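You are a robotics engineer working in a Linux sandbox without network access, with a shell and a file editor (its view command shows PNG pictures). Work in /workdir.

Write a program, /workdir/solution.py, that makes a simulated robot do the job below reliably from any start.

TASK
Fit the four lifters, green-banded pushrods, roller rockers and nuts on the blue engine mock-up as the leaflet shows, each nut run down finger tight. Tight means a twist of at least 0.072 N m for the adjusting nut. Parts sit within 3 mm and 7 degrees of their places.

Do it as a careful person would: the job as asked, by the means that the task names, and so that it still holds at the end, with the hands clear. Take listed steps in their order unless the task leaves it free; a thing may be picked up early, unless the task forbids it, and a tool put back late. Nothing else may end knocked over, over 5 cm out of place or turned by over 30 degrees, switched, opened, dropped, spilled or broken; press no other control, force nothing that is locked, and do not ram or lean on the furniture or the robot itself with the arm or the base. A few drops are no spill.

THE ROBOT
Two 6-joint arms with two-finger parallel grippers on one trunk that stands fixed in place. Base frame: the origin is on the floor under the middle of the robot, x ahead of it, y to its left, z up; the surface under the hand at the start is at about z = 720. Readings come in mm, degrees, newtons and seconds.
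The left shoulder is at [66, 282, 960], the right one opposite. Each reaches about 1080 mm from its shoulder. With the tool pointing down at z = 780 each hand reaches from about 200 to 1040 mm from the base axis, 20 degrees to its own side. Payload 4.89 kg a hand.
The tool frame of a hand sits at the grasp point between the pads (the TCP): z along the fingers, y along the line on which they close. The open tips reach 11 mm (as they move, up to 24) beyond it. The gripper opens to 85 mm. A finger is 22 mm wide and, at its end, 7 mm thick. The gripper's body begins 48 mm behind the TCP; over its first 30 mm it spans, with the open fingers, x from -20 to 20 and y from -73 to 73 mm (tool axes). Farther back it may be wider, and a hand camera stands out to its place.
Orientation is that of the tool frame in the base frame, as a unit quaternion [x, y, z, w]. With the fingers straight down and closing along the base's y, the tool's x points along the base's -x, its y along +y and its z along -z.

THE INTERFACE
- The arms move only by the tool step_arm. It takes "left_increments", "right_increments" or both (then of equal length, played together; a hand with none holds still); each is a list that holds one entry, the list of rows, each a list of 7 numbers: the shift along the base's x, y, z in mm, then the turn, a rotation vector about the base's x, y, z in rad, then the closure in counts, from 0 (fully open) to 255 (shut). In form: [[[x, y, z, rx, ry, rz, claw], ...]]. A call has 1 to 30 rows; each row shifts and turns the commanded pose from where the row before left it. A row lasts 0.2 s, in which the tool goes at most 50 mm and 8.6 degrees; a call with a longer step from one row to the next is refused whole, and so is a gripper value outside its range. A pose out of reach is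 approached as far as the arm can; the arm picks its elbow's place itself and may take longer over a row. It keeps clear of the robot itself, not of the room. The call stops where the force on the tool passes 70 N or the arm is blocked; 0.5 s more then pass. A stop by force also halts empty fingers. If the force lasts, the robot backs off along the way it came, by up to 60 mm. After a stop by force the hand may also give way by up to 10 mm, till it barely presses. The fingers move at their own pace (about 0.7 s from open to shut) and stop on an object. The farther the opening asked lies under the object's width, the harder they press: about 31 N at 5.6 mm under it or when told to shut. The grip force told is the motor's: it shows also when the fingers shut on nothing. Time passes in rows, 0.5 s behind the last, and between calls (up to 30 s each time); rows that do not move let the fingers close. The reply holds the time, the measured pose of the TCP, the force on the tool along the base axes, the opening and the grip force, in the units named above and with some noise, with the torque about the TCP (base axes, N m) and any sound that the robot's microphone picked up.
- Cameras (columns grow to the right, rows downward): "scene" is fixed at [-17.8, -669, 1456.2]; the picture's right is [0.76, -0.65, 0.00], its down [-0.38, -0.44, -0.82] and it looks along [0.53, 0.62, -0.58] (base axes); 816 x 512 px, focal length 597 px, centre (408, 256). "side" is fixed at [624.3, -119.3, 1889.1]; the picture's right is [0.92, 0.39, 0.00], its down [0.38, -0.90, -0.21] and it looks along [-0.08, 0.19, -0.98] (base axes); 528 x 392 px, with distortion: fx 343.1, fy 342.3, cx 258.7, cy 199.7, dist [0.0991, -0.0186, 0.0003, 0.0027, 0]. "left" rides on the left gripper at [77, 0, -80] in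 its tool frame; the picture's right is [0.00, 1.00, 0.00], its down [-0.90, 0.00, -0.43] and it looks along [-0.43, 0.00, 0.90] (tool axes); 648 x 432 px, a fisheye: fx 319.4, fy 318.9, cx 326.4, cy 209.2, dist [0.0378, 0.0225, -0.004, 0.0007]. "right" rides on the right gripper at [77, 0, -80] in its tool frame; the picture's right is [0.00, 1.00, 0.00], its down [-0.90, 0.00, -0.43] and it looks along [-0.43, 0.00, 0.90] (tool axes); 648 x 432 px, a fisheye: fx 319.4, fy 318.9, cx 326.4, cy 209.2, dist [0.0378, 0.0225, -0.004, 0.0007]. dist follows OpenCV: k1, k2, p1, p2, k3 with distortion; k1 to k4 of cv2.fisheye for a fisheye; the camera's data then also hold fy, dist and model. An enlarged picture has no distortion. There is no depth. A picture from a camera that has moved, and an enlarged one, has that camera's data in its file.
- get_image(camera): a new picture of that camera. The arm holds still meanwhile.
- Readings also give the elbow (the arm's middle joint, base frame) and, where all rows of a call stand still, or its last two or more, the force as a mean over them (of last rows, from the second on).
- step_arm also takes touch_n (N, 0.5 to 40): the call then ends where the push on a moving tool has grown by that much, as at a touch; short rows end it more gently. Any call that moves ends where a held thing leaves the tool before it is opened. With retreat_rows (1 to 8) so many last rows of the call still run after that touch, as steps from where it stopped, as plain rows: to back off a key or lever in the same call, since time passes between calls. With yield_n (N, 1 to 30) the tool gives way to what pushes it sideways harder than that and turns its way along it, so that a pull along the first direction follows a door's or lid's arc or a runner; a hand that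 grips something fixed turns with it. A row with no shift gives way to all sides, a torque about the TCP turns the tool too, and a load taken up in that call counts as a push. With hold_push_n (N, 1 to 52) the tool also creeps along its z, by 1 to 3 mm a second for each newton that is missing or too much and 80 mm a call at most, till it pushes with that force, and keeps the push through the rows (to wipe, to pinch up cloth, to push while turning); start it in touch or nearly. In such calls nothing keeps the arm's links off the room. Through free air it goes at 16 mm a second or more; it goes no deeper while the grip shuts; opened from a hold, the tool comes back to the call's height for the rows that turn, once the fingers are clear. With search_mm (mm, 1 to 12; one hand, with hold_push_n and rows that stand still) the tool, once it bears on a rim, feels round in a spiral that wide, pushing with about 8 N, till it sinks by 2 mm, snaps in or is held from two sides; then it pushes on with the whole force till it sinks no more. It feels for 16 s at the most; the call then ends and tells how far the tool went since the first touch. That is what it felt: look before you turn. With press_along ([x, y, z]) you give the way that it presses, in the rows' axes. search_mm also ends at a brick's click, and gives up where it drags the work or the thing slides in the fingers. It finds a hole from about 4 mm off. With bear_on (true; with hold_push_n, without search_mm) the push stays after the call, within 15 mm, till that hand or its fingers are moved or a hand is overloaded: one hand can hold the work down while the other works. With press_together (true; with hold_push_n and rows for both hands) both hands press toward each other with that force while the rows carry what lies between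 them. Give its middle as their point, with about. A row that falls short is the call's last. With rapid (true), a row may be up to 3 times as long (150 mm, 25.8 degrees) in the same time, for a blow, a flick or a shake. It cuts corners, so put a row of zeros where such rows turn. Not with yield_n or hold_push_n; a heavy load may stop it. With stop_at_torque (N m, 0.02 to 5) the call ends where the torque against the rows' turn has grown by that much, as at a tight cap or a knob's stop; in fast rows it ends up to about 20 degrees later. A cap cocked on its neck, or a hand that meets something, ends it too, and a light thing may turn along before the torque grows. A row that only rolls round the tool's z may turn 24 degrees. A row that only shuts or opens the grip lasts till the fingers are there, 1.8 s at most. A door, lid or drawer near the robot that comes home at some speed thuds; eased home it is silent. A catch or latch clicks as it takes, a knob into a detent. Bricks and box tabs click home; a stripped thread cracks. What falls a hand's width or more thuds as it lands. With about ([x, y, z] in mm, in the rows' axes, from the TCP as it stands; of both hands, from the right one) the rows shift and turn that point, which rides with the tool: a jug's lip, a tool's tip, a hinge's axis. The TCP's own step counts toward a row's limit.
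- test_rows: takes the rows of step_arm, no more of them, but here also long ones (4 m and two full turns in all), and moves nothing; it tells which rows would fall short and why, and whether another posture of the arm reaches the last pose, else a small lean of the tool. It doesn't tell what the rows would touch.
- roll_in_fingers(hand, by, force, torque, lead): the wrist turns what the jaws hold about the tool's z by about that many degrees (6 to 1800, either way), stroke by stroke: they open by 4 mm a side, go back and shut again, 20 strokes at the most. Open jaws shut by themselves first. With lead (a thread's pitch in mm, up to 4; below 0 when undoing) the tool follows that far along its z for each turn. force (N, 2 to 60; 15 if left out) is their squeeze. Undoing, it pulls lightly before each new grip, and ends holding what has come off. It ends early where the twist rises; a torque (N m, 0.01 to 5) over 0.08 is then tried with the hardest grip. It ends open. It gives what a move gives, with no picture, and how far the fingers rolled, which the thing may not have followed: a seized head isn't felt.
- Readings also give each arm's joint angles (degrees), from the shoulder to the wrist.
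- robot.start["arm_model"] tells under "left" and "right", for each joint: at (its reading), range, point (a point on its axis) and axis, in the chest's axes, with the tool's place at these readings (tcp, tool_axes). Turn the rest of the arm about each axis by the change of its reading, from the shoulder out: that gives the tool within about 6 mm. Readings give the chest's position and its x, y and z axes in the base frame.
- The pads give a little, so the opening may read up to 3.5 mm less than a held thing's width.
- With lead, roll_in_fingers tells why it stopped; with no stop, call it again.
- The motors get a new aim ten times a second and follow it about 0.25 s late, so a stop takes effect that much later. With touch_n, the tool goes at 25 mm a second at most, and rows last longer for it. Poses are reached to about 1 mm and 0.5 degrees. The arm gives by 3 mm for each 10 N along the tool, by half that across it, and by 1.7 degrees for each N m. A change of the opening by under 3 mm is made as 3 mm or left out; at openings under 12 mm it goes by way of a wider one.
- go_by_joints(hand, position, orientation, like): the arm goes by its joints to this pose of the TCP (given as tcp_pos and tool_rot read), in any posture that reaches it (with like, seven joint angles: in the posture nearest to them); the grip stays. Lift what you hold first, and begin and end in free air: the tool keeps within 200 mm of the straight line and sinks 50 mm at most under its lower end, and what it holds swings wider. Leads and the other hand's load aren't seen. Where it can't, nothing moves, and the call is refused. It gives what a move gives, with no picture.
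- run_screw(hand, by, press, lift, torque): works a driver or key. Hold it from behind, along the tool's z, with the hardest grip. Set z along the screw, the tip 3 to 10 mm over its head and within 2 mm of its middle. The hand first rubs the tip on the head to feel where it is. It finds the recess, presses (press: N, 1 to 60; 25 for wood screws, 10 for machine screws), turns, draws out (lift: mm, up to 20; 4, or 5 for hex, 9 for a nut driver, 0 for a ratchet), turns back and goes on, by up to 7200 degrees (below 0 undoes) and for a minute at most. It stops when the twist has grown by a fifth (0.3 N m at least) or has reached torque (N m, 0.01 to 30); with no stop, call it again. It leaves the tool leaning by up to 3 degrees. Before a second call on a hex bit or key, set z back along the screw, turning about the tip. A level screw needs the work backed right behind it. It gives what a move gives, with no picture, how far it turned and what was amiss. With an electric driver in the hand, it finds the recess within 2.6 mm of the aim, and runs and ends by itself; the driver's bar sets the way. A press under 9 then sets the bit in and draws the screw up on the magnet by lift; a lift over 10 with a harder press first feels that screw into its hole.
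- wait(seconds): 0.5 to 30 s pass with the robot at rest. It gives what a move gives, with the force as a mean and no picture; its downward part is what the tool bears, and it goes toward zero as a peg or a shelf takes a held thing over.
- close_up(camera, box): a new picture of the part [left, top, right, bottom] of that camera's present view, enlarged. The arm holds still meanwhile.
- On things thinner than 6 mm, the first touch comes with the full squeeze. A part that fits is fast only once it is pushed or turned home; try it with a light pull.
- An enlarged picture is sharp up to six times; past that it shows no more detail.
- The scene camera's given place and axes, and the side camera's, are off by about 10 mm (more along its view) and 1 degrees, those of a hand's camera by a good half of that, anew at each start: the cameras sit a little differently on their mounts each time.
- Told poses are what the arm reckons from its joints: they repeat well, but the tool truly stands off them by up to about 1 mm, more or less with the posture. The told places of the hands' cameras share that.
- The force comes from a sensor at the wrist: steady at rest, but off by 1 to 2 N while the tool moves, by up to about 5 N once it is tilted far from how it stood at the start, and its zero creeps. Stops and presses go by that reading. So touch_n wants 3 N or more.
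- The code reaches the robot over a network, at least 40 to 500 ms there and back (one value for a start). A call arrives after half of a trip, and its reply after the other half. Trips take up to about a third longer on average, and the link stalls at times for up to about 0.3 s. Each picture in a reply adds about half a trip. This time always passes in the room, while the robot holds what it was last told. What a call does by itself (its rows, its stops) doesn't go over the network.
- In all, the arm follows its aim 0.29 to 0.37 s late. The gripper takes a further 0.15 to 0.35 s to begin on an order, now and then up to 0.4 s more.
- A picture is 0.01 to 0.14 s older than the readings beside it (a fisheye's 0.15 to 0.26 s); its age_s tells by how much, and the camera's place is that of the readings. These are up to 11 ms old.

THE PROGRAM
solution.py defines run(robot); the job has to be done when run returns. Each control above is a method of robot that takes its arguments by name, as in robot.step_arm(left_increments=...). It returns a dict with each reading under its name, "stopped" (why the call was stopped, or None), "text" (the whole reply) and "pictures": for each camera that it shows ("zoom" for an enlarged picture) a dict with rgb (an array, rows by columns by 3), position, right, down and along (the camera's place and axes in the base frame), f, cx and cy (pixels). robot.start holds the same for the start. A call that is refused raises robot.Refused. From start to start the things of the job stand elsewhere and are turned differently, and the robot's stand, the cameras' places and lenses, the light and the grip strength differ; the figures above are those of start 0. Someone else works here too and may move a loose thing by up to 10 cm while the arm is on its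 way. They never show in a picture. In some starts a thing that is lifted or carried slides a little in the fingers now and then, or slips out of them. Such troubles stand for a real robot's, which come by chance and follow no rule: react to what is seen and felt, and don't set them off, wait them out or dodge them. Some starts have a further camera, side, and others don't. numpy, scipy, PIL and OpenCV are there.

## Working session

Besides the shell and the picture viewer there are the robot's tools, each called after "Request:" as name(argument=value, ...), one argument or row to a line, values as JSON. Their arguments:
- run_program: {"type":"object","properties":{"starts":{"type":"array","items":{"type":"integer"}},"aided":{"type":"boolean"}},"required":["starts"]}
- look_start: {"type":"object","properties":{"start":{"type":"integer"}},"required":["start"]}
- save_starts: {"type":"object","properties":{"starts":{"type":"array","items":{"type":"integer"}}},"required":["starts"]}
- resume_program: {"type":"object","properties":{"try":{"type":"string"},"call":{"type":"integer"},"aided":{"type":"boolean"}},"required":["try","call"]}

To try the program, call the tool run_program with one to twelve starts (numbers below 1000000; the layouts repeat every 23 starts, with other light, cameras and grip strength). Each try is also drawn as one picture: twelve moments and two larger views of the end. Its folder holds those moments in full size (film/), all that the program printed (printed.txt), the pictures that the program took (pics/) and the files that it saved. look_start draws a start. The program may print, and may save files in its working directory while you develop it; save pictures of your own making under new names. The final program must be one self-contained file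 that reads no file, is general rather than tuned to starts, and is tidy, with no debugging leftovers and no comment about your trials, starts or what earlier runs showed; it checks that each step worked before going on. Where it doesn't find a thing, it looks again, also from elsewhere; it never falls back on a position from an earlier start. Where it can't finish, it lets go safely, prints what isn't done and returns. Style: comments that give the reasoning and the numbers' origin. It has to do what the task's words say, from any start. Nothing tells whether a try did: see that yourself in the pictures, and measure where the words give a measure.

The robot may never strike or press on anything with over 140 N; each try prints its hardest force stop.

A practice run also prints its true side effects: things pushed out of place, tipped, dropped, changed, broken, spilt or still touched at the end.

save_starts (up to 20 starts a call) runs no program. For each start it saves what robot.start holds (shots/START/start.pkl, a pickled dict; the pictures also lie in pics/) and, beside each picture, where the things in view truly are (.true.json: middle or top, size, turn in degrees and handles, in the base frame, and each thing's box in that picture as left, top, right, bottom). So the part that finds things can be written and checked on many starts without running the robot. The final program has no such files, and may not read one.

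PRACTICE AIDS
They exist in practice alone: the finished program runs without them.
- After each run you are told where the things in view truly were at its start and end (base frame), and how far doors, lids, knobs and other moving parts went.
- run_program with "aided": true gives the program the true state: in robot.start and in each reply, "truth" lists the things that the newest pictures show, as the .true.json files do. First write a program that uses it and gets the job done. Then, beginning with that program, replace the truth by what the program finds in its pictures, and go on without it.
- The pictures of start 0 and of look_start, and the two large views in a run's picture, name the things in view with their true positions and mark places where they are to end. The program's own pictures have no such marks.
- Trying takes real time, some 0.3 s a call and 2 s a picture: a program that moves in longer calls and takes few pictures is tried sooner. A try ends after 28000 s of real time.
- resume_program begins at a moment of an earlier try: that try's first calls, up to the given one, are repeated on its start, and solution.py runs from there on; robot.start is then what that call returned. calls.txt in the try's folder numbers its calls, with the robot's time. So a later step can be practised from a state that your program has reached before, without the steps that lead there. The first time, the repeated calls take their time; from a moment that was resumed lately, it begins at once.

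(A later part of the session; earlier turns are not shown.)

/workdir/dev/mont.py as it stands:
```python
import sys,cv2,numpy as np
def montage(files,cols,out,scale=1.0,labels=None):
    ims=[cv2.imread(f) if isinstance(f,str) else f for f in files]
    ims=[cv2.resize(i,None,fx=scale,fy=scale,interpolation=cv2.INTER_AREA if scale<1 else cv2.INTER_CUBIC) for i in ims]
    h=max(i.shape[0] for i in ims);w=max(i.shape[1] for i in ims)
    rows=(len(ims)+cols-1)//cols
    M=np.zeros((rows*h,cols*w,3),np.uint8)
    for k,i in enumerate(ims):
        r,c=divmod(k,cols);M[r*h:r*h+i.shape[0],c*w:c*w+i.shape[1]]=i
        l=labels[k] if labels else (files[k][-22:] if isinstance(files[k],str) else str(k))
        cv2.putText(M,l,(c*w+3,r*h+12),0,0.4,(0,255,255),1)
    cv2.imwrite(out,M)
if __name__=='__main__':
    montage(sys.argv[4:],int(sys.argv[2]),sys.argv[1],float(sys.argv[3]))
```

```bash
cd /workdir && cat src/k_scene.py src/j_things.py
```

```text
# ----------------------------------------------------------------- what is known of the bench

class Thing:
    """A board or a part, where it was last seen. A fitted part also has its station."""

    def __init__(self, kind, frame, score=1.0, station=None):
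        self.kind, self.frame, self.score, self.station = kind, frame, score, station
        self.is_tight = False

    @property
    def middle(self):
        return carry(self.frame, self.kind.middle)

    @property
    def solids(self):
        return placed(self.frame, self.kind.solids)

    @property
    def core(self):
        """The solids that no other part can be in: a nut can sink into a fitted rocker's pocket."""
        return [solid.grown(-5 * (self.kind is ROCKER and self.station is not None)) for solid in self.solids]


@functools.cache
def skin(kind):
    return Cloud([(solid.surface(4), 0) for solid in kind.solids])


class Scene:
    """The engine and the things around it."""

    FLOORS = (0, 9, 19, 30)  # the bench, the base plate or peg board, the tray and the stand
    # Where parts are looked for (x, y, floors): round the engine, and on it.
    AROUND = (-200, 330), (-560, 560), FLOORS
    UPON = (-90, 110), (-130, 130), (66, BORE_TOP, 224, 236, 262, STUD_TOP)
    # The least scores of a part in the survey, from close by, and among the fixtures' clips and plugs.
    LIKELY, SURE, CERTAIN = 0.36, 0.55, 0.65

    def __init__(self, engine):
        self.engine, self.things = engine, []
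        self.mirages = []  # things that a closer look did not bear out
        self.doubted = []  # where things seemed to be gone; if the survey finds them there, they stay

    def solids(self, but=()):
        """All that an arm has to keep clear of."""
        solids = [*ENGINE, *FIXTURES, BENCH]
        # Till a board is found, all of its span is avoided up to the top of what stands on it.
        solids += [box((-150, 220), np.add(board.ys, (30, -30)), (0, top))
                   for board, top in ((STAND, 185), (PUMP_TRAY, 60)) if not self.loose(board)]
        return (placed(self.engine, solids) + TRUNK
                + [solid for thing in self.things if thing not in but for solid in thing.solids])

    def screens(self, but=()):
        """What hides things, a little shrunk so as not to hide what rests on it."""
        solids = placed(self.engine, [*ENGINE, *FIXTURES[1:5]])
        solids += [solid for thing in self.things if thing not in but for solid in thing.solids]
        return [solid.grown(-0.5) for solid in solids]

    def loose(self, kind):
        return [thing for thing in self.things if thing.kind is kind and thing.station is None]

    def fitted(self, kind):
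        return [thing for thing in self.things if thing.kind is kind and thing.station is not None]

    def lacking(self, kind):
        return len(STATIONS) - sum(thing.is_tight or kind is not NUT for thing in self.fitted(kind))

    def progress(self):
        return sum(1 + thing.is_tight for kind in STEPS for thing in self.fitted(kind))

    def neighbour(self, thing):
        """The nearest loose part that may be moved, if it is within the hand's half width; or None."""
        others = [(norm((other.middle - thing.middle)[:2]), other)
                  for kind in STEPS for other in self.loose(kind) if other is not thing]
        return min([(80, None), *others], key=lambda pair: pair[0])[1]

    def is_complete(self):
        """Whether all is accounted for: sixteen parts, two red-banded rods and three boards."""
        return len(self.things) >= 21

    def at(self, kind, station):
        """The part that is fitted at a station, or else one as it would sit there."""
        return next((thing for thing in self.fitted(kind) if thing.station == station),
                    Thing(kind, self.engine @ shift(y=station) @ kind.seat, station=station))

    def open_stations(self, kind):
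        return [y for y in STATIONS if self.at(kind, y) not in self.things]

    def supports(self, but=()):
        """What a part may rest on. The fixtures are left out: their plugs and bolts look like nuts."""
        return Room(placed(self.engine, [*ENGINE, BENCH])
                    + [solid for thing in self.things if thing not in but for solid in thing.core])

    def footing(self, thing, room):
        """How far a part would have to sink to rest on something; below 0 if it is sunk in."""
        drops = np.arange(-8, 12, 0.5)
        free = [room.clearance(skin(thing.kind), shift(z=-drop) @ thing.frame, 2) > -0.5 for drop in drops]
        return drops[np.flatnonzero(free)[-1]] - 0.25 if any(free) else -np.inf

    def candidates(self, kind, search, groups, but=()):
        """A thing for each group of guesses that leads to a likely fit in a possible place."""
        room, clutter, found = self.supports(but), Room(placed(self.engine, FIXTURES)), []
        for frames in groups:
            middle = carry(frames[0], kind.middle)
            if any(norm(thing.middle - middle) < 6 and thing.score > 0.6 for thing in found):
                continue
            marks = carry(frames[0], kind.shape.points[::6])
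            views = [view for view in search.views if len(view.shows(marks, search.screens)) > len(marks) / 3]
            if not any(norm(view.eye - views[0].eye) > 20 for view in views):  # depth takes two eyes
                continue
            frame, _ = kind.fit(views, frames, search.screens)
            thing = Thing(kind, frame, kind.shape.score(views, frame, search.screens, 1.0))
            least = self.LIKELY if clutter.distances(thing.middle[None]).min() > 3 else self.CERTAIN
            if thing.score > least and kind.is_tinted(views, frame, search.screens):
                # A real part neither floats nor is sunk into something, but for the survey's error.
                if -6 < room.clearance(skin(kind), frame) < 10 or abs(self.footing(thing, room)) < 8:
                    found.append(thing)
        return found

    def admit(self, things):
        """Takes in the likeliest of the things, as many as are missing, and none within another.

        The more often a closer look has found nothing at a place, the higher a score it takes there.
        """
        for thing in sorted(things, key=lambda thing: -thing.score):
            parts = [t for t in self.things if isinstance(t.kind, Part)]
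            room = Room(TRUNK + [solid for part in parts for solid in part.core])
            letdowns = sum(m.kind is thing.kind and norm(m.middle - thing.middle) < 12 for m in self.mirages)
            if (sum(part.kind is thing.kind for part in parts) < 4
                    and (not letdowns or thing.score > 0.5 + 0.1 * letdowns)
                    and room.distances(thing.middle[None]).min() > 1.5
                    and room.clearance(skin(thing.kind), thing.frame) > -6):
                self.things.append(thing)

    def take_stock(self, views):
        """Finds all loose things anew. Those known by colour come first, and then hide others."""
        self.things = [t for t in self.things if t.station is not None or isinstance(t.kind, Board)]
        for board in (STAND, PEG_BOARD, PUMP_TRAY):
            frame, score = board.locate(views, self.engine, self.screens(self.things))
            if score > 0.25:
                self.things = [t for t in self.things if t.kind is not board] + [Thing(board, frame, score)]

        def search(patch):
            return Search(views, self.screens(), self.engine, *patch)

        holes = [stand.frame @ shift(*hole) for stand in self.loose(STAND) for hole in ROD_HOLES]
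        self.admit([rod for kind in (GREEN_ROD, RED_ROD) for rod in
                    self.candidates(kind, search(self.AROUND), map(kind.in_stand, holes), self.loose(STAND))])
        # A quick round takes what is plain to see. A part that is propped up or half hidden ranks
        # lower among the guesses, so a second round tries four times as many. The engine comes last.
        rounds = [(self.SURE, self.AROUND), (self.LIKELY, (*self.AROUND, 4)), (self.LIKELY, self.UPON)]
        for (least, patch), kinds in itertools.product(rounds, ([GREEN_ROD], [ROCKER], [LIFTER, NUT])):
            self.admit([thing for kind in kinds if len(self.loose(kind)) < len(self.open_stations(kind))
                        for thing in self.candidates(kind, search(patch), kind.guesses(search(patch)))
                        if thing.score > least])

    def holders(self, thing):
        """The thing itself, and the stand if the thing is in one of its holes."""
        return [thing] + [stand for stand in self.loose(STAND) if abs(thing.frame[2, 2]) > 0.98
                          and Room(stand.solids).clearance(skin(thing.kind), thing.frame) < -8]

    def measure(self, thing, views):
        """Finds a part again in close pictures, wherever near it may be; tells whether it did."""
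        x, y, z = carry(inverse(self.engine), thing.middle)
        floors = self.FLOORS if z < 60 else z - np.array([8, 16, 25])
        search = Search(views, self.screens([thing]), self.engine, (x - 70, x + 70), (y - 70, y + 70), floors)
        groups = [[thing.frame], *thing.kind.guesses(search)]
        fellows = [other.middle for other in self.things if other.kind is thing.kind and other is not thing]
        found = [other for other in self.candidates(thing.kind, search, groups, self.holders(thing))
                 if other.score > self.SURE and all(norm(other.middle - fellow) > 6 for fellow in fellows)]
        if found:
            best = max(found, key=lambda other: other.score - norm(other.middle - thing.middle) / 300)
            thing.frame, thing.score = best.frame, best.score
            drop = self.footing(thing, self.supports([thing]))
            # The solids of a rocker, and of all that stands on the head, are too coarse for this.
            if abs(drop) < 4 and thing.kind is not ROCKER and z < 255:
                thing.frame = shift(z=-drop) @ thing.frame
        return bool(found)

    def moved_thing(self, view):
        """A loose thing that the picture ought to show well, and does not; or None."""
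        for thing in self.things:
            if thing.station is None and all(norm(thing.middle - place) > 6 for place in self.doubted):
                _, _, distance, _, shown = thing.kind.shape.compare(view, thing.frame[None], self.screens([thing]))
                is_sharp = norm(thing.middle - view.eye) < min(450, view.focal[0])  # a pixel a mm
                play = 7 if isinstance(thing.kind, Rod) else 2.5  # rods sway in their holes
                if is_sharp and shown.mean() > 0.33 and np.mean(distance[shown] < play) < 0.4:
                    self.doubted.append(thing.middle)
                    return thing
        return None

    def depth_in_seat(self, thing, views, engine):
        """How far a part is screwed down (0 but for nuts), if the pictures show it at its station.

        Otherwise None. The limits are the task's, widened by what the pictures may be off.
        """
        kind = thing.kind
        seat = engine @ shift(y=thing.station) @ kind.seat
        guesses = [shift(z=-depth) @ seat @ about for depth in np.arange(0, kind.run + 1, 3.5)
                   for about in kind.turns[:4]]
        # A rocker's outline tells its roll poorly, and the stud leaves it none.
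        frame, score = kind.shape.fit(views, guesses, self.screens([thing]), 3, (1, 1, 1, kind is not ROCKER, 1, 1))
        miss = (frame - seat)[:3, 3]
        depth = np.clip(-miss[2], 0, kind.run)
        lean = turned(frame, seat) if kind is ROCKER else angle(frame[:3, 2], seat[:3, 2])
        is_there = score > (0.3 if kind is ROCKER else 0.47)  # rockers in a row blur each other's outlines
        return depth if is_there and norm(miss + depth * Z) < 4.5 and lean < 7.5 else None

    def revise(self, thing, depth):
        """Notes what was seen at a station."""
        self.things = [other for other in self.things if other is not thing] + [thing] * (depth is not None)
        if depth is not None:
            thing.frame = self.engine @ shift(y=thing.station, z=-depth) @ thing.kind.seat
            thing.is_tight = thing.is_tight and depth > thing.kind.run - 2.5


# ------------------------------------------------------------------------------ the loose things

# What a search goes by: pictures, what hides things in them, a patch in the engine's frame with the
# heights at which something may lie there, and how many times the usual number of places to try.
Search = namedtuple("Search", "views screens engine xs ys floors breadth", defaults=[1])
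# A tool pose in a part's frame, the width there, a mark for its drawbacks, whether it can fit the
# part, and how far the opening may read off that width (the pads give by up to 3.5 mm).
Grip = namedtuple("Grip", "tool width cost final slack", defaults=[3.5])


def scanned(search, edges, yaws, count):
    return scan(search.views, search.engine, search.xs, search.ys, edges, yaws, search.screens,
                count * search.breadth)


class Board:
    """A wooden board that stands loose beside the engine, somewhere within a span of y."""

    def __init__(self, name, ys, ends, width, top, marks, fittings=()):
        self.name, self.ys, self.middle = name, ys, top * Z
        self.solids = [box(ends, (-width / 2, width / 2), (-30, top)), *fittings]
        edges = np.vstack([rectangle(ends, (-width / 2, width / 2), top, 12), *marks])
        self.shape, self.figure = Shape(edges), edges[edges[:, 2] == top]

    def locate(self, views, engine, screens):
        frames = scan(views, engine, (-240, 300), self.ys, self.figure, np.arange(-45, 46, 1.5), screens, 6)
        return self.shape.fit(views, frames, screens, free=(1, 1, 0, 0, 0, 1))


# In the boards' own frames: the stand's six holes, and the pegs as (x, y, radius, top).
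ROD_HOLES = lattice([35, 100], [-48, 0, 48], [0])
PEGS = ([(-95, y, 4, 20) for y in (-54, -18, 18, 54)]
        + [(x, y, radius, top) for x in (-5, 85) for y in (-35, 35) for radius, top in ((4.3, 36), (7.7, 26))])
STAND = Board("pushrod stand", (110, 470), (-130, 125), 140, 30,
              [rim(12, 30, 12, at=at) for at in lattice([-100, -45], [-28, 28])])
PEG_BOARD = Board("peg board", (-470, -110), (-130, 130), 150, 10,
                  [rim(radius, top, 8, at=(x, y)) for x, y, radius, top in PEGS],
                  [post(x, y, radius, (10, top)) for x, y, radius, top in PEGS])
PUMP_TRAY = Board("pump tray", (-640, -330), (-130, 130), 150, 18,
                  [rim(8, 20, 8, at=(107, y)) for y in (-55, -18, 18, 55)],
                  [box((-107, -93), (-52, 52), (18, 47)), *[post(-35, y, 21, (18, 59)) for y in (-37, 37)],
                   box((30, 50), (-50, 50), (18, 32)), box((97, 116), (-64, 64), (18, 31))])


def round_grip(width, height, tilt, overlap, deepest):
    """A tool pose on a round part, tilted from its axis; a positive tilt has the camera on top.

    The pads, 22 mm wide, reach beyond the axis by the overlap, so that they bear on the part
    around the given height and still clear what it lies on.
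    """
    sin, cos = np.sin(np.radians(tilt)) + 1e-9, np.cos(np.radians(tilt)) + 1e-9
    inset = min(11, overlap / abs(2 * cos))
    depth = min(deepest, (overlap - inset * abs(cos)) / abs(sin))
    aside = (inset - 11) * np.sign(sin * cos)
    return shift(z=height) @ turn(Y, tilt) @ DOWN @ shift(aside, 0, depth - fingertip(width))


def lying(search, half, z, count):
    """Guesses for a round part on its side: either way round, level or propped up at one end."""
    outline = rectangle((-half[0], half[0]), (-half[1], half[1]), z, 4)
    for frame in scanned(search, outline, np.arange(0, 180, 6), count):
        yield [frame @ shift(z=z + lift) @ turn(Y, end + slope) for end in (90, -90)
               for slope, lift in ((0, 0), (15, 3), (-15, 3), (30, 6), (-30, 6))]


class Part:
    """A kind of part to be fitted; the defaults are those of the round ones.

    `seat` is its frame when fitted at y = 0 of the engine. `way` lists its frames there from where
    it is let go out to free air, and at `entry` mm above the second of these it can first touch.
    `rests` are the ways to set it down, and `turns` the turns that leave it unchanged. `guesses`
    yields a group of rough frames for each place where the pictures suggest such a part.
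    """

    middle = np.zeros(3)
    turns = [turn(Z, degrees) for degrees in range(0, 360, 15)]
    is_steady = True  # whether it may be lifted off at a slant
    field = 150  # how wide a close picture of it is
    run = 0  # how far it is screwed down from its seat
    extra_bite = 0  # how much farther the fingers go than its grips say

    def fit(self, views, frames, screens):
        """The best frame; the other way round is tried too, as the two ends look much alike."""
        frame, _ = self.shape.fit(views, frames, screens)
        others = [frame @ turn(X, end) @ turn(Z, roll) @ shift(z=along)
                  for end in (0, 180) for roll in (0, 30) for along in (-1.5, 1.5)]
        return self.shape.fit(views, [frame, *others], screens, reach=2.5)

    def is_tinted(self, views, frame, screens):
        """Whether the colours allow it: steel is neither golden nor banded."""
        axis = carry(frame, lattice([0], [0], np.arange(-16, 17, 4)))
        return all(tint(colour, views, axis, screens).mean() < 0.4 for colour in (golden, green, red))


class Lifter(Part):
    """Its z axis points out of the cup."""

    name, solids = "lifter", [post(0, 0, 11, (-25, 25))]
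    shape = Shape(rim(8.9, 25, 24), rim(10.8, 25, 24, Z, True), rim(10.8, -25, 16, -Z, True),
                  flanks(11, (2, 24), 6), flanks(11, (-24, -9), 4),
                  rim(10.9, -8.3, 14, 0 * Z, True), rim(10.9, 1.4, 10, 0 * Z, True))
    seat = shift(BORE_X, 0, 71)
    way, entry = [shift(BORE_X, 0, z) for z in (75, 75, 95, 116)], 29
    rests = [shift(z=25), shift(z=11) @ turn(Y, 90)]
    # The head overhangs the bores, so the hand has to lean away from it by 30 degrees or more.
    grips = [Grip(round_grip(22, height, tilt, overlap, 5 if abs(tilt) < 50 else 8), 22,
                  abs(abs(tilt) - 40) / 40 + 8 / overlap, height > 0 and 30 <= abs(tilt) <= 90)
             for tilt in (0, 15, -15, 30, -30, 38, -38, *range(45, 316, 15)) for height in (17, 0, -15)
             for overlap in (20, 9, 6.5) for tilt in [(tilt + 180) % 360 - 180]]

    def guesses(self, search):
        for floor in search.floors:
            end = np.vstack([rim(radius, floor + 50, 16) for radius in (8.9, 10.8)])
            for frame in scanned(search, end, [0], 6):
                yield [frame @ shift(z=floor + 50) @ turn(axis, lean) @ shift(z=-25)
                       for axis, lean in ((X, 0), (X, 15), (X, -15), (Y, 15), (Y, -15))]
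            yield from lying(search, (25, 11.3), floor + 11, 6)


class Rod(Part):
    """A pushrod, alike at both ends. Its foot's ball rests 1 mm under the rim of the lifter's cup."""

    is_steady, field = False, 230
    extra_bite = 1.5  # right down to the bench, where one lies: its middle is only 4 mm up
    seat, *way = [shift(BORE_X, 0, 95 + lift) @ turn(Y, lean) @ shift(z=80.5)
                  for lift, lean in ((0, 11), (0, 9.5), (0, 0), (22, 0))]
    entry, rests = 8, [shift(z=4) @ turn(Y, 90)]
    # A rod that lies flat is gripped with the whole edge of the pads, or it would swivel.
    grips = [Grip(round_grip(8, 74, tilt, 22, 10), 8, abs(tilt) / 15, True) for tilt in range(-45, 46, 15)]
    grips += [Grip(round_grip(8, height, side * tilt, 2.6, 10), 8, 5 + (90 - tilt) / 10 - height / 30, True)
              for height in (60, 25, 0) for side in (1, -1) for tilt in (90, 80, 70, 55)]

    def __init__(self, name, length, colour):
        self.name, self.half, self.colour = name, length / 2, colour
        self.turns = Part.turns + [way @ turn(X, 180) for way in Part.turns]
        self.solids = [post(0, 0, 4, (-self.half, self.half))]
        self.shape = Shape(flanks(4, (7 - self.half, self.half - 7), 22),
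                           *[rim(4, end * 36, 8, 0 * Z, True) for end in (1, -1)],
                           *[dome(4, end * (self.half - 4)) for end in (1, -1)])

    def fit(self, views, frames, screens):
        frame, _ = self.shape.fit(views, frames, screens)
        return self.shape.fit(views, [frame @ shift(z=along) for along in range(-30, 31, 3)], screens, 2.5)

    def is_tinted(self, views, frame, screens):
        band = carry(frame, lattice([0], [0], np.arange(-28, 29, 4)))
        return np.percentile(tint(self.colour, views, band, screens), 70) > 0.5

    def in_stand(self, hole):
        """Guesses for a rod in a hole of the stand: it stands 4 mm up, and leans by 2 degrees."""
        return [hole @ shift(z=18) @ pose(axes=spin(lean)) @ shift(z=self.half - 14) for lean in ring(0.03, 0, 6)]

    def guesses(self, search):
        """Wherever two pictures show a band: each puts it on a plane, and the planes cross in it."""
        bands = []
        for view in search.views:
            mask = self.colour(cv2.GaussianBlur(np.float32(view.rgb), (0, 0), 1.5))
            _, labels, stats, _ = cv2.connectedComponentsWithStats(np.uint8(mask))
            for label in np.flatnonzero(stats[1:, cv2.CC_STAT_AREA] > 150) + 1:
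                sights = view.sights(np.argwhere(labels == label)[:, ::-1]) @ view.frame[:3, :3].T
                bands.append((view.eye, unit(sights.mean(0)), np.linalg.eigh(sights.T @ sights)[1][:, 0]))
        for (eye, sight, plane), (eye2, sight2, plane2) in itertools.combinations(bands, 2):
            if angle(sight, sight2) > 8 and norm(np.cross(plane, plane2)) > 0.12:
                far, far2 = np.linalg.lstsq(np.column_stack([sight, -sight2]), eye2 - eye, rcond=None)[0]
                middle = eye + far * sight
                if far > 100 and norm(eye2 + far2 * sight2 - middle) < 12 and -15 < middle[2] - BENCH_Z < 300:
                    along = unit(np.cross(plane, plane2))
                    middle = np.linalg.solve([plane, plane2, along], [plane @ eye, plane2 @ eye2, along @ middle])
                    yield [aimed(middle, along, plane)]


class Rocker(Part):
    """Its frame lies in the pivot, with z along the stud's hole and x toward the roller."""

    name, middle, turns = "rocker", np.array([2.3, 0, 7.3]), [np.eye(4)]
    solids = [Solid(turn(X, 90), (15.7, 15.7, 12), True),
              Solid(shift(31, 0, 19.3) @ turn(X, 90), (7.2, 7.2, 9.3), True),
              box((10, 30), (-10, 10), (11, 29)), box((-34, -12), (-9, 9), (1, 9)),
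              box((-26, 24), (-12, 12), (8, 23)).moved(turn(Y, -21))]
    shape = Shape(prism([(-34, 8.5, 6.7), (-33.8, 8.5, 2.8), (-20.6, 10.4, -2.5), (-14.4, 12.3, -7),
                         (-9.6, 12.4, -12.8), (-3, 12.4, -15.8), (3, 12.4, -15.8), (9.6, 12.4, -12.8),
                         (14.4, 12.4, -7), (15.9, 12.4, 0), (16.5, 11.6, 7.3), (21, 9.4, 11),
                         (31, 9.4, 12), (36, 9.4, 14), (38.3, 9.4, 19.6), (35.4, 9.4, 25.6), (27, 9.4, 29),
                         (20.3, 9.6, 30.1), (14.3, 12, 29.6), (-8.7, 12.2, 21.7), (-28, 9.8, 12.4)]),
                  *[creases(ring(9, 12.8 * side, 10)[:, [0, 2, 1]], ring(1, 0, 10)[:, [1, 2, 0]] * (1, 1, -1),
                            side * Y, 0 * Y) for side in (1, -1)], channels=gilding)
    seat = shift(z=253.6)
    way, entry = [shift(z=z) for z in (253.6, 253.6, 280, 304)], 39
    # Set on its boss a little nose down, it rolls on until the roller bears too.
    rests = [shift(z=15.7 + abs(roll) / 5) @ turn(X, roll) @ turn(Y, 18) for roll in (0, 12, -12)]
    rests += [shift(z=13) @ turn(X, roll) for roll in (90, -90)]
    # One that lies on its back can't be turned that far at once. It is stood on its tail or its
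    # roller, leaning so that it tips onto the boss.
    rests += [shift(z=z) @ turn(Y, pitch) for pitch, z in ((-33, 16.5), (-55, 26.5), (85, 36.5))]
    # It is fitted by the pivot's caps. One on its side is taken by its ends, or by back and boss.
    grips = [Grip(turn(Y, tilt) @ turn(Z, way) @ DOWN @ shift(z=depth - fingertip(26)), 26,
                  abs(tilt + 30) / 30 + (way == 0) + 3 / depth, abs(tilt) <= 105)
             for tilt in range(-180, 180, 15) for way in (180, 0) for depth in (6, 2)]
    grips += [Grip(shift(*at) @ turn(Y, slope) @ turn(X, tilt) @ turn(Z, way) @ DOWN @ shift(z=5 - fingertip(width)),
                   width, 3, False)
              for at, slope, width in (((2, 0, 12.8), -12.7, 73.7), ((-1.4, 0, 3.5), 69, 39))
              for tilt in range(-180, 180, 10) for way in (90, -90)]
    # How it may lie round its middle: on the boss, nose or tail down; on either side; on its back.
    ways = [turn(Z, yaw) @ way @ shift(-2.3, 0, -7.3) for yaw in range(0, 360, 20) for way in
            (turn(Y, 45), turn(Y, 20), turn(Y, -25), turn(X, 80), turn(X, -80), turn(Y, 200))]

    def fit(self, views, frames, screens):
        """Fits once, and then tries every way to lie round the middle so found.

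        A mirrored pose can match half of the outline. So while the fit is middling, the ways are
        tried again, scattered by about 5 mm and 15 degrees, as for one that is propped on something.
        """
        frame, score = self.shape.fit(views, frames, screens, reach=9)
        for scatter in (0, 1, 1, 1, 1):
            others = [pose(carry(frame, self.middle) + RANDOM.normal(0, 5 * scatter, 3),
                           spin(RANDOM.normal(0, 0.25 * scatter, 3))) @ way for way in self.ways]
            fitted = self.shape.fit(views, [shift(z=z) @ frame for z in (-8, -4, 0, 4, 8)] + others, screens, reach=5)
            frame, score = max((frame, score), fitted, key=lambda pair: pair[1])
            if not 0.15 < score < 0.6:
                break
        return frame, score

    def is_tinted(self, views, frame, screens):
        return tint(golden, views, carry(frame, lattice([-25, -10, 10, 25], [-7, 7], [12])), screens).mean() > 0.25

    def guesses(self, search):
        """Wherever all pictures show gold a little above a floor."""
        xs, ys = np.arange(*search.xs, 4), np.arange(*search.ys, 4)
        grid = carry(search.engine, lattice(xs, ys, np.add(search.floors, 18)))
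        gold = tint(golden, search.views, grid, search.screens).reshape(len(xs), len(ys), -1)
        gold = ndimage.gaussian_filter(gold ** 2, (3.3, 3.3, 0), mode="constant")
        peaks = (gold == ndimage.maximum_filter(gold, (7, 7, 3))) & (gold > 0.08)
        for place in grid[peaks.ravel()]:
            yield [pose(place) @ way for way in self.ways]


class Nut(Part):
    """Its z axis points out of the hexagon's end. It drops 9 mm over the stud, then turns 7 mm."""

    name, solids = "nut", [post(0, 0, 7.6, (-21, 7)), post(0, 0, 8.5, (7, 21))]
    shape = Shape(flanks(7.65, (-20, 6), 8), rim(7.4, -21, 14, -Z, True), rim(5.9, -21, 8, -Z),
                  rim(5, 20.8, 10, Z, True), hexagon(15.8, (7, 19)), rim(8, 6.9, 10, 0 * Z, True))
    seat, run = shift(z=286), 7
    way, entry = [shift(z=z) for z in (286, 286, 300, 316)], 13
    rests = [shift(z=8.5) @ turn(Y, 90)]
    grips = [Grip(round_grip(18, height, side * tilt, overlap, 6), 18,
                  abs(tilt - 50) / 40 + (side < 0) + 12 / overlap, height > 0 and tilt <= 90)
             for tilt in (0, 20, 35, 45, 55, 65, 78, 90, 110, 130, 150) for side in (1, -1)
             for height in (14, -8) for overlap in (20, 6.5, 5, 3.5)]

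    def guesses(self, search):
        for floor in search.floors:
            yield from lying(search, (20.5, 8.3), floor + 8, 8)
            end = np.vstack([rim(radius, floor + 41, 12) for radius in (5, 8.3)])
            for frame in scanned(search, end, [0], 2):
                yield [frame @ shift(z=floor + 21) @ turn(Z, yaw) for yaw in (0, 20, 40)]
        if max(search.floors) > STUD_TOP - 20:  # it may also sit cocked, with its mouth on a stud's tip
            for y in STATIONS:
                yield [search.engine @ shift(0, y, STUD_TOP - 4) @ turn(Z, yaw) @ turn(Y, lean) @ shift(z=21)
                       for lean in range(10, 90, 15) for yaw in range(0, 360, 20)]


LIFTER, ROCKER, NUT = Lifter(), Rocker(), Nut()
GREEN_ROD, RED_ROD = Rod("pushrod", 169, green), Rod("red-banded pushrod", 179, red)
STEPS = (LIFTER, GREEN_ROD, ROCKER, NUT)
```

```bash
cd /workdir && cat tmp/x6.py; echo ------; cat tmp/x9.py; echo ------; cat dev/mk.sh; cat dev/hook.py | head -80; ls runs | tail -20; ls keep/701 | head; ls keep/701 | wc -l
```

```text
exec(open('dev/dv.py').read())
name='042_start701'
V=rawviews(name,0,40,np.eye(4));E=on_bench(518,120,0)
f='tmp/cal701.pkl'
if not os.path.exists(f):
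    C=[]
    for g in (V[:6],V[6:12]):
        for v in g: v.fingers=placed(v.told@inverse(HAND_CAMERA),hand_solids(85)[:10])
        S=[(v,engine_in(v,E)) for v in g];C.append(calibrate([s for s in S if s[1] is not None]))
    pickle.dump(C,open(f,'wb'))
C=load(f);E=between(C[0][1],C[1][1],.5)
def views(a,b,side):
    V=rawviews(name,a,b,C[side][0])
    for v in V: v.fingers=placed(v.told@inverse(HAND_CAMERA),hand_solids(85)[:10])
    return V
def scene(nuts):
    sc=Scene(E)
    for k in STEPS[:3]:
        for y in STATIONS: sc.revise(sc.at(k,y),0)
    for y in STATIONS[:nuts]: sc.revise(sc.at(NUT,y),7)
    return sc
if __name__=='__main__':
  for a,b in ((919,923),(1169,1173),(1559,1563)):
    for side in (0,1):
        V=views(a,b,side);sc=scene(2)
        G=[E@shift(0,-76,272)@turn(Z,az)@turn(Y,l)@shift(z=20)@turn(Z,r) for az in range(0,360,30) for l in (20,35) for r in (0,30)]
        F,s=NUT.fit(V,G,sc.screens());t=Thing(NUT,F)
        print(a,side,six(inverse(E)@F)[:3],F[:3,2],round(s,2),round(NUT.shape.score(V,F,sc.screens(),1.0),2),sc.supports().clearance(skin(NUT),F),sc.footing(t,sc.supports()),NUT.is_tinted(V,F,sc.screens()),sc.supports(sc.fitted(ROCKER)).clearance(skin(NUT),F))
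------
__name__='x';exec(open('tmp/x6.py').read())
V=views(919,945,0);sc=scene(1);t0=time.time()
S=Search(V,sc.screens(),sc.engine,*sc.UPON)
c=sc.candidates(NUT,S,NUT.guesses(S))
print(round(time.time()-t0),[(carry(inverse(E),t.middle).round().tolist(),round(float(t.score),2)) for t in sorted(c,key=lambda t:-t.score)])
sc.admit(c);print([(carry(inverse(E),t.middle).round().tolist(),round(float(t.score),2)) for t in sc.loose(NUT)])
t=sc.loose(NUT)[0]
for x in sc.loose(NUT)[1:]: sc.things.remove(x)
W=views(1169,1173,0);print(sc.measure(t,W),t.middle,t.score,[sc.moved_thing(v) for v in W])
r=Run.__new__(Run);r.start=load('shots/0/start.pkl');j=Job(r);j.scene=sc
sc.things+=[Thing(STAND,E@shift(-5,270)),Thing(PUMP_TRAY,E@shift(40,-500))]
for a in j.arms:
    a.engine=E
for a in j.arms:
    m=j.choose(a,t);print(a.side,m and (m.station,round(m.cost,1),six(m.grip.tool).round(),m.take.gap))
------
#!/bin/bash
cd /workdir; (cat src/*.py dev/hook.py; echo "_MAX=${1:-6}") > solution.py; python -c "exec(open('solution.py').read())" && python -m pyflakes solution.py 2>/dev/null | head


import pickle as _pk,time as _tm,traceback as _tb
np.set_printoptions(precision=1,suppress=True,linewidth=200)
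_G=dict(job=None,pics=0,truth=[],views=[],ev=[],fit=None)
def _v(x,n=1): return ','.join(f'{a:.{n}f}' for a in np.ravel(x))
def _six(F,n=1): return _v(np.r_[F[:3,3],np.degrees(Rotation.from_matrix(F[:3,:3]).as_rotvec())],n)
def _e(p): return _v(carry(inverse(_G['job'].scene.engine),p),0)
def _log(*a):
    j=_G['job'];t=max(x.reply['clock'] for x in j.arms)
    open('log.txt','a').write(f"{t:.0f} p{_G['pics']} "+' '.join(map(str,a))+'\n')
def _snap(tag,**k):
    j=_G['job']
    _G['ev'].append(dict(tag=tag,pics=_G['pics'],E=j.scene.engine,things=[(t.kind.name,t.frame,t.score,t.station) for t in j.scene.things],arms=[(a.engine,a.mount,a.aim,a.gap) for a in j.arms],truth=_G['truth'],**k))
    _pk.dump(dict(ev=_G['ev'],views=_G['views']),open('ev.pkl','wb'))
def _tr(kind,F):
    c=[t for t in _G['truth'] if kind.name in t['name']];m=carry(F,kind.middle)
    if not c: return ''
    t=min(c,key=lambda t:norm(m-t['centre']));return f"[err {_v(m-t['centre'])} tilt {angle(F[:3,2],Z):.0f}/{t['tilt']:.0f}]"
def _wrap(cls,name,after=None,before=None):
    f=getattr(cls,name)
    def g(*a,**k):
        b=before and before(*a,**k)
        r=f(*a,**k)
        try: after and after(r,*a,**k)
        except Exception as e: _log('hookError',name,repr(e))
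        return r
    setattr(cls,name,g)
def _pic(v,arm,*a):
    _G['pics']+=1;_G['views'].append(dict(v.__dict__,rgb=None,fingers=(arm.tool,arm.gap),cache={}))
_wrap(Arm,'picture',_pic)
_wrap(Shape,'fit',lambda r,*a,**k:_G.update(fit=r))
_wrap(Job,'__init__',lambda r,j,*a:_G.update(job=j))
_wrap(Job,'find_engine',lambda r,j:_log('engine',*[_six(a.engine,2) for a in j.able_arms()]))
_wrap(Scene,'take_stock',lambda r,s,V,*a:(_snap('stock',n=len(V)),_log('stock',len(s.things),*[f'{t.kind.name[:3]}{t.score*100:.0f}'+(f'({_e(t.middle)})' if t.score<.5 else '') for t in s.things if t.station is None])))
_wrap(Scene,'measure',lambda r,s,t,V:_log('measure',t.kind.name,r,len(V),f'{t.score:.2f}',_e(t.middle),_tr(t.kind,t.frame)),lambda s,t,V:_snap('measure',i=s.things.index(t),n=len(V)))
def _ch(m,j,arm,t):
    _snap('choose',i=j.scene.things.index(t),arm=arm.side)
    _log('choose',arm.side,m and f"{m.thing.kind.name} st {m.station} cost {m.cost:.1f} w {m.grip.width} gaps {m.take.gap} {m.put.gap} grip {_six(m.grip.tool,0)} lean {angle((m.take.frames[0]@m.grip.tool)[:3,2],-Z):.0f}>{angle((m.put.frames[0]@m.grip.tool)[:3,2],-Z):.0f}"+(' PINCH' if m.grip.slack>9 else ''),f"{_tm.process_time():.0f}cpu")
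_wrap(Job,'plan',_ch)
_wrap(Job,'take',lambda h,j,m:_log('took gap',m.arm.gap,f"sc {_G['fit'][1]:.2f}",'trim',_v((_G['fit'][0]-m.thing.frame)[:3,3]),'dev',_v((h@m.grip.tool)[:3,3])))
_wrap(Job,'in_hand',lambda r,j,m,h,d:(_snap('in_hand',held=h,grip=tuple(m.grip),kind=m.thing.kind.name,fit=_G['fit']),_log('in_hand',f"{_G['fit'][1]:.2f}",'slid',_v((r-h)[:3,3]),f'{turned(r,h):.1f}',_tr(m.thing.kind,m.arm.tool@r))))
def _dis(r,s,t,V,E):
    exp=t in s.things
    if exp!=(r is not None) or len(V)==4 or exp and t is _G.get('last'):
        _snap('seat',kind=t.kind.name,st=t.station,n=len(V),fit=_G['fit'],res=r)
        _log('seat' if exp==(r is not None) else 'SURPRISE',t.kind.name,t.station,len(V),r if r is None else round(r,1),f"{_G['fit'][1]:.2f}",_six(inverse(E@shift(y=t.station)@t.kind.seat)@_G['fit'][0]))
_wrap(Scene,'depth_in_seat',_dis)
_wrap(Job,'insert',None,lambda j,m,h:_G.update(last=m.thing))
_wrap(Job,'set_down',lambda r,j,m,h:_log('set down',m.thing.kind.name,_e(m.thing.middle)))
_KEYS={'clock','arm_model','stopped','text','pictures','truth','chest position','chest axes'}
def _fol(r,arm,poses,**k):
    x=[f'{k}:{str(v)[:90]}' for k,v in arm.reply.items() if k not in _KEYS and not k.startswith(('left_','right_')) and not any(w in k for w in('joints allow','hardest press','stopped in row'))]
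    if x and poses: _log(' extra',*x)
    if r: _log(' stop',arm.side[0],k.get('touch_n',''),r[:42],'short',_v((arm.tool-poses[-1])[:3,3]),'at',_e(arm.tool[:3,3]),'F',_v(arm.reading('ft_force'),0))
_wrap(Arm,'follow',_fol)
_wrap(Arm,'roll',lambda r,arm,**k:_log(' roll',r,(arm.reply['stopped'] or '')[:50],f'z {arm.tool[2,3]:.1f}',*[f'{k}:{v}' for k,v in arm.reply.items() if 'sound' in k or 'hear' in k]))
_adv=Job.advance
def _advance(j,*a):
    try: return _adv(j,*a)
    except Trouble as t:
        _log('TROUBLE',t);_snap('trouble');_G['n']=_G.get('n',0)+1
        if _G['n']>=_MAX: raise KeyboardInterrupt
        raise
Job.advance=_advance
_run=run
class _R:
    def __init__(s,r): s._r=r
    def __getattr__(s,n): return getattr(s._r,n)
    def close_up(s,**k):
        r=s._r.close_up(**k);_G['truth']=r.get('truth',[]);return r
def run(robot):
    global print
    _p=print;print=lambda *a:'again' in a[0] or _log('PRINT',*a)
    try: _run(_R(robot))
    except KeyboardInterrupt: pass
    except Exception: _log('CRASH',_tb.format_exc()[-900:]);_p('CRASH')
    s=_G['job'].scene;_snap('end');_p([s.lacking(k) for k in STEPS],_G.get('n',0))
039_start463
040_start463
041_start690
041_start691
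041_start693
041_start697
041_start698
041_start699
041_start702
041_start703
042_start692
042_start694
042_start695
042_start696
042_start700
042_start701
042_start704
042_start705
043_start701
044_start701
pics
1
```

```bash
cd /workdir && cat src/e_arm.py | sed -n 170,340p
```

```text
        roots = [posture(self.side, tool) for tool in (start, goal)]
        if any(root is None for root in roots):
            return None
        ends = [(root, self.clearance(tool)) for root, tool in zip(roots, (start, goal))]
        if self.is_free(*roots, ends):
            return roots
        trees = [[[root]] for root in roots]
        for attempt in range(tries):
            mine, other = trees[attempt % 2], trees[1 - attempt % 2]
            branch = mine[-1 if attempt < 10 else RANDOM.integers(len(mine))]
            tool = self.tool(branch[-1])
            if attempt < 10:
                tool = shift(z=70) @ tool
            else:
                size = RANDOM.choice([0.15, 0.4, 1.0])
                way = RANDOM.normal(0, 40, 3) + RANDOM.random(2) @ [90 * Z, -90 * tool[:3, 2]]
                twist = RANDOM.normal(0, 0.25, 3) + RANDOM.normal(0, 0.6) * tool[:3, 2]
                tool = pose(tool[:3, 3] + size * way, spin(size * twist) @ tool[:3, :3])
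            angles = posture(self.side, tool)
            if angles is None or not self.is_free(branch[-1], angles, ends):
                continue
            mine.append(branch + [angles])
            highest = max(other, key=lambda way: self.tool(way[-1])[2, 3])
            nearest = min(other, key=lambda way: norm((way[-1] - angles) * self.LEVERS))
            for rest in [nearest] + [highest] * (highest is not nearest):
                if self.is_free(angles, rest[-1], ends):
                    way = mine[-1] + rest[::-1]
                    return self.shortened(way[::-1] if attempt % 2 else way, ends)
        return None

    def shortened(self, way, ends):
        """The way without the postures that can be skipped."""
        result, i = [way[0]], 0
        while i < len(way) - 1:
            i = next(j for j in range(len(way) - 1, i, -1)
                     if j == i + 1 or self.is_free(way[i], way[j], ends))
            result.append(way[i])
        return result

    def paced(self, way):
        """A tool pose for each row along the way: the less room there is, the shorter the row."""
        poses = [self.tool(way[0])]
        for a, b in zip(way, way[1:]):
            share = 0.0
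            while share < 1:
                # 42 mm and 7.8 degrees stay under the 50 mm and 8.6 degrees that a row may have.
                stride = np.clip(5 + 0.55 * self.clearance(poses[-1], 70), 6, 42)
                ahead = self.tool(a + (share + 0.001) * (b - a))
                moved, swung = norm((ahead - poses[-1])[:3, 3]), turned(ahead, poses[-1])
                rows = max((moved + 1.5 * swung) / stride, swung / 7.8, 1e-6)
                share = min(1.0, share + 0.001 / rows)
                poses.append(self.tool(a + share * (b - a)))
        return poses[1:]


class Arm:
    """One arm with its gripper and camera."""

    def __init__(self, robot, side):
        self.robot, self.side, self.reply = robot, side, robot.start
        self.mount = np.eye(4)  # how the camera truly sits, against where it is told to be
        self.engine = None  # the engine's frame as this arm reckons it
        self.aim = self.tool  # the commanded pose, from which rows count
        self.closure = 0
        self.rest = mirrored(side, shift(300, 600, 1230) @ DOWN)  # high up, outside its own shoulder

    def reading(self, name):
        return self.reply[f"{self.side}_{name}"]

    @property
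    def tool(self):
        return pose(self.reading("tcp_pos"), Rotation.from_quat(self.reading("tool_rot")).as_matrix())

    @property
    def gap(self):
        return self.reading("finger_gap")

    @property
    def angles(self):
        return np.delete(self.reading("joint angles"), 2)  # the third of the seven never turns

    def call(self, control, **arguments):
        try:
            return getattr(self.robot, control)(**arguments)
        except self.robot.Refused as refusal:
            raise Trouble(f"the robot refused {control}: {refusal}") from refusal

    def play(self, poses, **options):
        """One call, with a row for each pose. Gives what the reply warns of."""
        rows = [[*(b - a)[:3, 3].tolist(), *swing(a, b).tolist(), self.closure]
                for a, b in zip([self.aim, *poses], poses)]
        self.reply = self.call("step_arm", **{f"{self.side}_increments": [rows]}, **options)
        warnings = [key for key in self.reply if "out of reach" in key or "leant on" in key]
        self.aim = self.tool if self.reply["stopped"] or warnings or "hold_push_n" in options else poses[-1]
        return warnings

    def follow(self, poses, **options):
        """Goes through the poses. Gives why the robot stopped early, or None."""
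        for first in range(0, len(poses), 30):
            way = [self.aim, *poses[first:first + 30]]
            warnings = self.play(way[1:], **options)
            if warnings:  # three rows back the way it came, so that no link goes on bearing on anything
                reached = np.argmin([norm((tool - self.aim)[:3, 3]) + turned(tool, self.aim) for tool in way])
                self.play(self.line(way[max(0, reached - 3)], 7)[:30])
                print(f"The robot warns: {warnings[0]}.")
                raise Trouble(f"the {self.side} arm had to back off")
            if self.reply["stopped"]:
                return self.reply["stopped"]
        return None

    def travel(self, poses):
        stopped = self.follow(poses + poses[-1:] * 2)  # two still rows let the arm come to rest
        if stopped:
            raise Trouble(f"the {self.side} arm stopped on its way: {stopped}")

    def line(self, goal, stride):
        """Poses straight to a goal, a stride apart; a degree counts as 1.5 mm at the hand's rim."""
        count = int((norm((goal - self.aim)[:3, 3]) + 1.5 * turned(goal, self.aim)) / stride) + 1
        return [between(self.aim, goal, (k + 1) / count) for k in range(count)]

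    def slide(self, goal):
        self.travel(self.line(goal, 7))

    def feel(self, goal, force=4):
        """Goes straight toward a pose till something is touched; 4 N is just over the noise."""
        return self.follow(self.line(goal, 3), touch_n=force)

    def creep(self, poses, force):
        """Goes slowly where nothing ought to be touched, and stops if something is."""
        stopped = self.follow(poses, touch_n=force)
        if stopped:
            raise Trouble(f"the {self.side} hand stopped in a narrow place: {stopped}")

    def trim(self, goal):
        """Goes to a pose more exactly than the 1 or 2 mm that the arm manages, unless it touches."""
        self.slide(goal)
        force = np.array(self.reading("ft_force"))
        for _ in range(5):
            miss = (goal - self.tool)[:3, 3]
            if norm(miss) < 0.4 or norm(self.reading("ft_force") - force) > 2.5:  # the noise is 1 to 2 N
                break
            self.travel([shift(*0.7 * miss) @ self.aim])

    def press_down(self, **options):
        """Pushes down lightly for 2.4 s: enough for a chamfer to lead a part in, and 35 mm on."""
        self.follow([self.aim] * 12, hold_push_n=8, press_along=[0, 0, -1], **options)

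    def set_gap(self, gap):
        closure = int(np.clip(round(3 * (85 - gap)), 0, 255))  # 255 counts span 85 mm
        if closure != self.closure or abs(gap - self.gap) > 3:
            self.closure = closure
            self.follow([self.aim])

    def roll(self, **options):
        """Turns what is between the fingers. Gives how far, and whether the twist stopped it."""
        self.reply = self.call("roll_in_fingers", hand=self.side, **options)
        self.aim, self.closure = self.tool, round(3 * (85 - self.gap))
        return float(self.reply.get("fingers rolled", 0)), "twist" in (self.reply["stopped"] or "")

    def picture(self, point, width):
        """An enlarged picture that shows so many mm around a point."""
        camera = self.robot.start["pictures"][self.side]
        q = carry(inverse(self.tool @ HAND_CAMERA @ self.mount), point)
        middle = (camera["cx"], camera["cy"]) + camera["f"] * unit(q[:2]) * np.radians(angle(q, Z))
        # A box 100 pixels wide is enlarged about six times, past which it shows no more.
        half = np.clip(camera["f"] * np.arctan(width / 2 / norm(q)), 50, 200)
        middle = np.clip(middle, half, np.array(camera["rgb"].shape[1::-1]) - half)
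        corners = [int(value) for value in (*(middle - half), *(middle + half))]
        view = View(self.call("close_up", camera=self.side, box=corners)["pictures"]["zoom"], self.mount)
        view.fingers = placed(self.tool, hand_solids(self.gap)[:10])
        return view
```

```bash
cd /workdir && cat dev/dv.py | head -40; ls runs/042_start701 runs/042_start701/pics | head; ls keep/701/pics | wc -l; sed -n 835,860p runs/042_start701/calls.txt | cut -c1-200; cat runs/044_start701/printed.txt | head -20; ls runs/044_start701
```

```text
import glob,pickle,sys,time,os,json
sys.path.insert(0,'/workdir/dev')
for _f in sorted(glob.glob(os.environ.get('SRC','/workdir/src')+'/*.py')): exec(compile(open(_f).read(),_f,'exec'))
from mont import montage
np.set_printoptions(precision=2,suppress=True,linewidth=170)
def load(f): return pickle.load(open(f,'rb'))
M0=pose((-6.21,0.52,11.98),spin(np.radians([-0.03,-0.98,0.1])))
def canvas(v,k=1,g=.7):
    return cv2.resize((255*(v.rgb[:,:,::-1]/255.)**g).astype(np.uint8),None,fx=k,fy=k,interpolation=cv2.INTER_CUBIC)
def line(im,v,a,b,col,k=1):
    P=np.linspace(a,b,30);P=P[(P-v.eye)@v.frame[:3,2]>30]
    if len(P)>1: cv2.polylines(im,[np.int32(np.clip((v.project(P)+.5)*k-.5,-9000,9000)*16)],False,col,1,cv2.LINE_AA,4)
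def draw(im,v,solids,k=1,col=(0,255,0)):
    for s in solids:
        c=s.corners()
        E=[(i,(i+1)%16) for i in range(16)]+[(16+i,16+(i+1)%16) for i in range(16)]+[(i,i+16) for i in range(0,16,4)] if s.is_round else [(i,i^b) for i in range(8) for b in(1,2,4) if i<i^b]
        for i,j in E: line(im,v,c[i],c[j],col,k)
    return im
def ray(v,u,w):
    if v.model=='fisheye':
        K=np.array([[v.focal[0],0,v.centre[0]],[0,v.focal[1],v.centre[1]],[0,0,1]])
        d=unit(np.r_[cv2.fisheye.undistortPoints(np.array([[[u,w]]],float),K,np.array(v.dist))[0,0],1])
    else: d=v.sights([u,w])
    return v.eye,v.frame[:3,:3]@d
def tri(rays):
    A=sum(np.eye(3)-np.outer(d,d) for o,d in rays); b=sum((np.eye(3)-np.outer(d,d))@o for o,d in rays)
    P=np.linalg.solve(A,b); return P,np.array([np.linalg.norm(np.cross(P-o,d)) for o,d in rays])
def plane(v,F,axes,ra,rb,c,res=.5,step=20,g=.7):
    a=np.arange(ra[0],ra[1],res);b=np.arange(rb[0],rb[1],res)
    P=np.zeros((len(b),len(a),3));P[...,axes[0]]=a[None];P[...,axes[1]]=b[:,None];P[...,3-sum(axes)]=c
    im=cv2.remap(canvas(v,1,g),v.project(carry(F,P)).astype(np.float32),None,cv2.INTER_CUBIC)
    if step:
        o=im.copy()
        for t in np.arange(np.ceil(ra[0]/step)*step,ra[1],step): u=int(round((t-ra[0])/res));cv2.line(o,(u,0),(u,9999),(0,255,0));cv2.putText(im,'%g'%t,(u-8,24),0,.35,(0,255,255));cv2.putText(o,'%g'%t,(u-8,24),0,.35,(0,255,255))
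        for t in np.arange(np.ceil(rb[0]/step)*step,rb[1],step): u=int(round((t-rb[0])/res));cv2.line(o,(0,u),(9999,u),(0,255,0));cv2.putText(im,'%g'%t,(0,u),0,.35,(0,255,255));cv2.putText(o,'%g'%t,(0,u),0,.35,(0,255,255))
        im=cv2.addWeighted(im,.75,o,.25,0)
    return im
def mkview(d):
    v=View.__new__(View);v.__dict__.update(d);v.fingers=[Solid(**f) for f in d['fingers']];v.cache={};return v
def data(n):
runs/042_start701:
calls.txt
film
film.png
pics
printed.txt
solution.py

runs/042_start701/pics:
000_left.json
1534
835 2819.5 s step_arm
836 2821.3 s step_arm
837 2822.9 s step_arm
838 2824.5 s step_arm
839 2826.6 s step_arm
840 2830.0 s step_arm
841 2837.3 s step_arm
842 2840.0 s step_arm
843 2840.3 s close_up
844 2841.9 s step_arm
845 2843.9 s step_arm
846 2845.5 s step_arm
847 2847.1 s step_arm
848 2850.1 s step_arm
849 2852.2 s step_arm
850 2859.6 s step_arm
851 2861.6 s step_arm
852 2862.0 s close_up
853 2866.0 s step_arm
854 2866.4 s close_up
855 2869.8 s step_arm
856 2870.2 s close_up
857 2875.3 s step_arm
858 2875.7 s close_up
859 2876.3 s close_up
860 2880.2 s step_arm
stopped in row 3 (left hand): the force on the tool changed by as much [497.0, 49.8, 1029.4] [-2.8, 2.7, 1.4] 16.3 20.8 [([520.0, 43.0, 1016.0], 1)]
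[0.091, 0.702, -0.092, 0.701]
None [497.1, 49.7, 1034.3] [-3.1, 3.1, 0.7] 16.3 20.9 [([520.0, 43.0, 1021.0], 1)]
stopped in row 5 (left hand): the force on the tool changed by as much [496.5, 50.2, 1028.5] [-2.7, 2.8, 1.0] 0.0 15.3 [([529.0, 39.0, 1008.0], 37)]
None [497.2, 49.7, 1025.6] [-2.7, 2.5, 1.3] 0.0 15.9 [([529.0, 39.0, 1008.0], 37)]
None [497.1, 49.7, 1020.6] [-2.8, 2.8, 1.6] 0.0 15.6 [([529.0, 39.0, 1008.0], 37)]
None [496.5, 50.1, 1015.6] [-4.9, 2.6, 4.9] 0.0 15.8 [([529.0, 38.0, 1008.0], 37)]
None [496.3, 50.0, 1015.1] [-6.5, 4.8, 6.2] 0.0 10.9 [([529.0, 38.0, 1008.0], 37)]
calls.txt
film
film.png
printed.txt
solution.py
```

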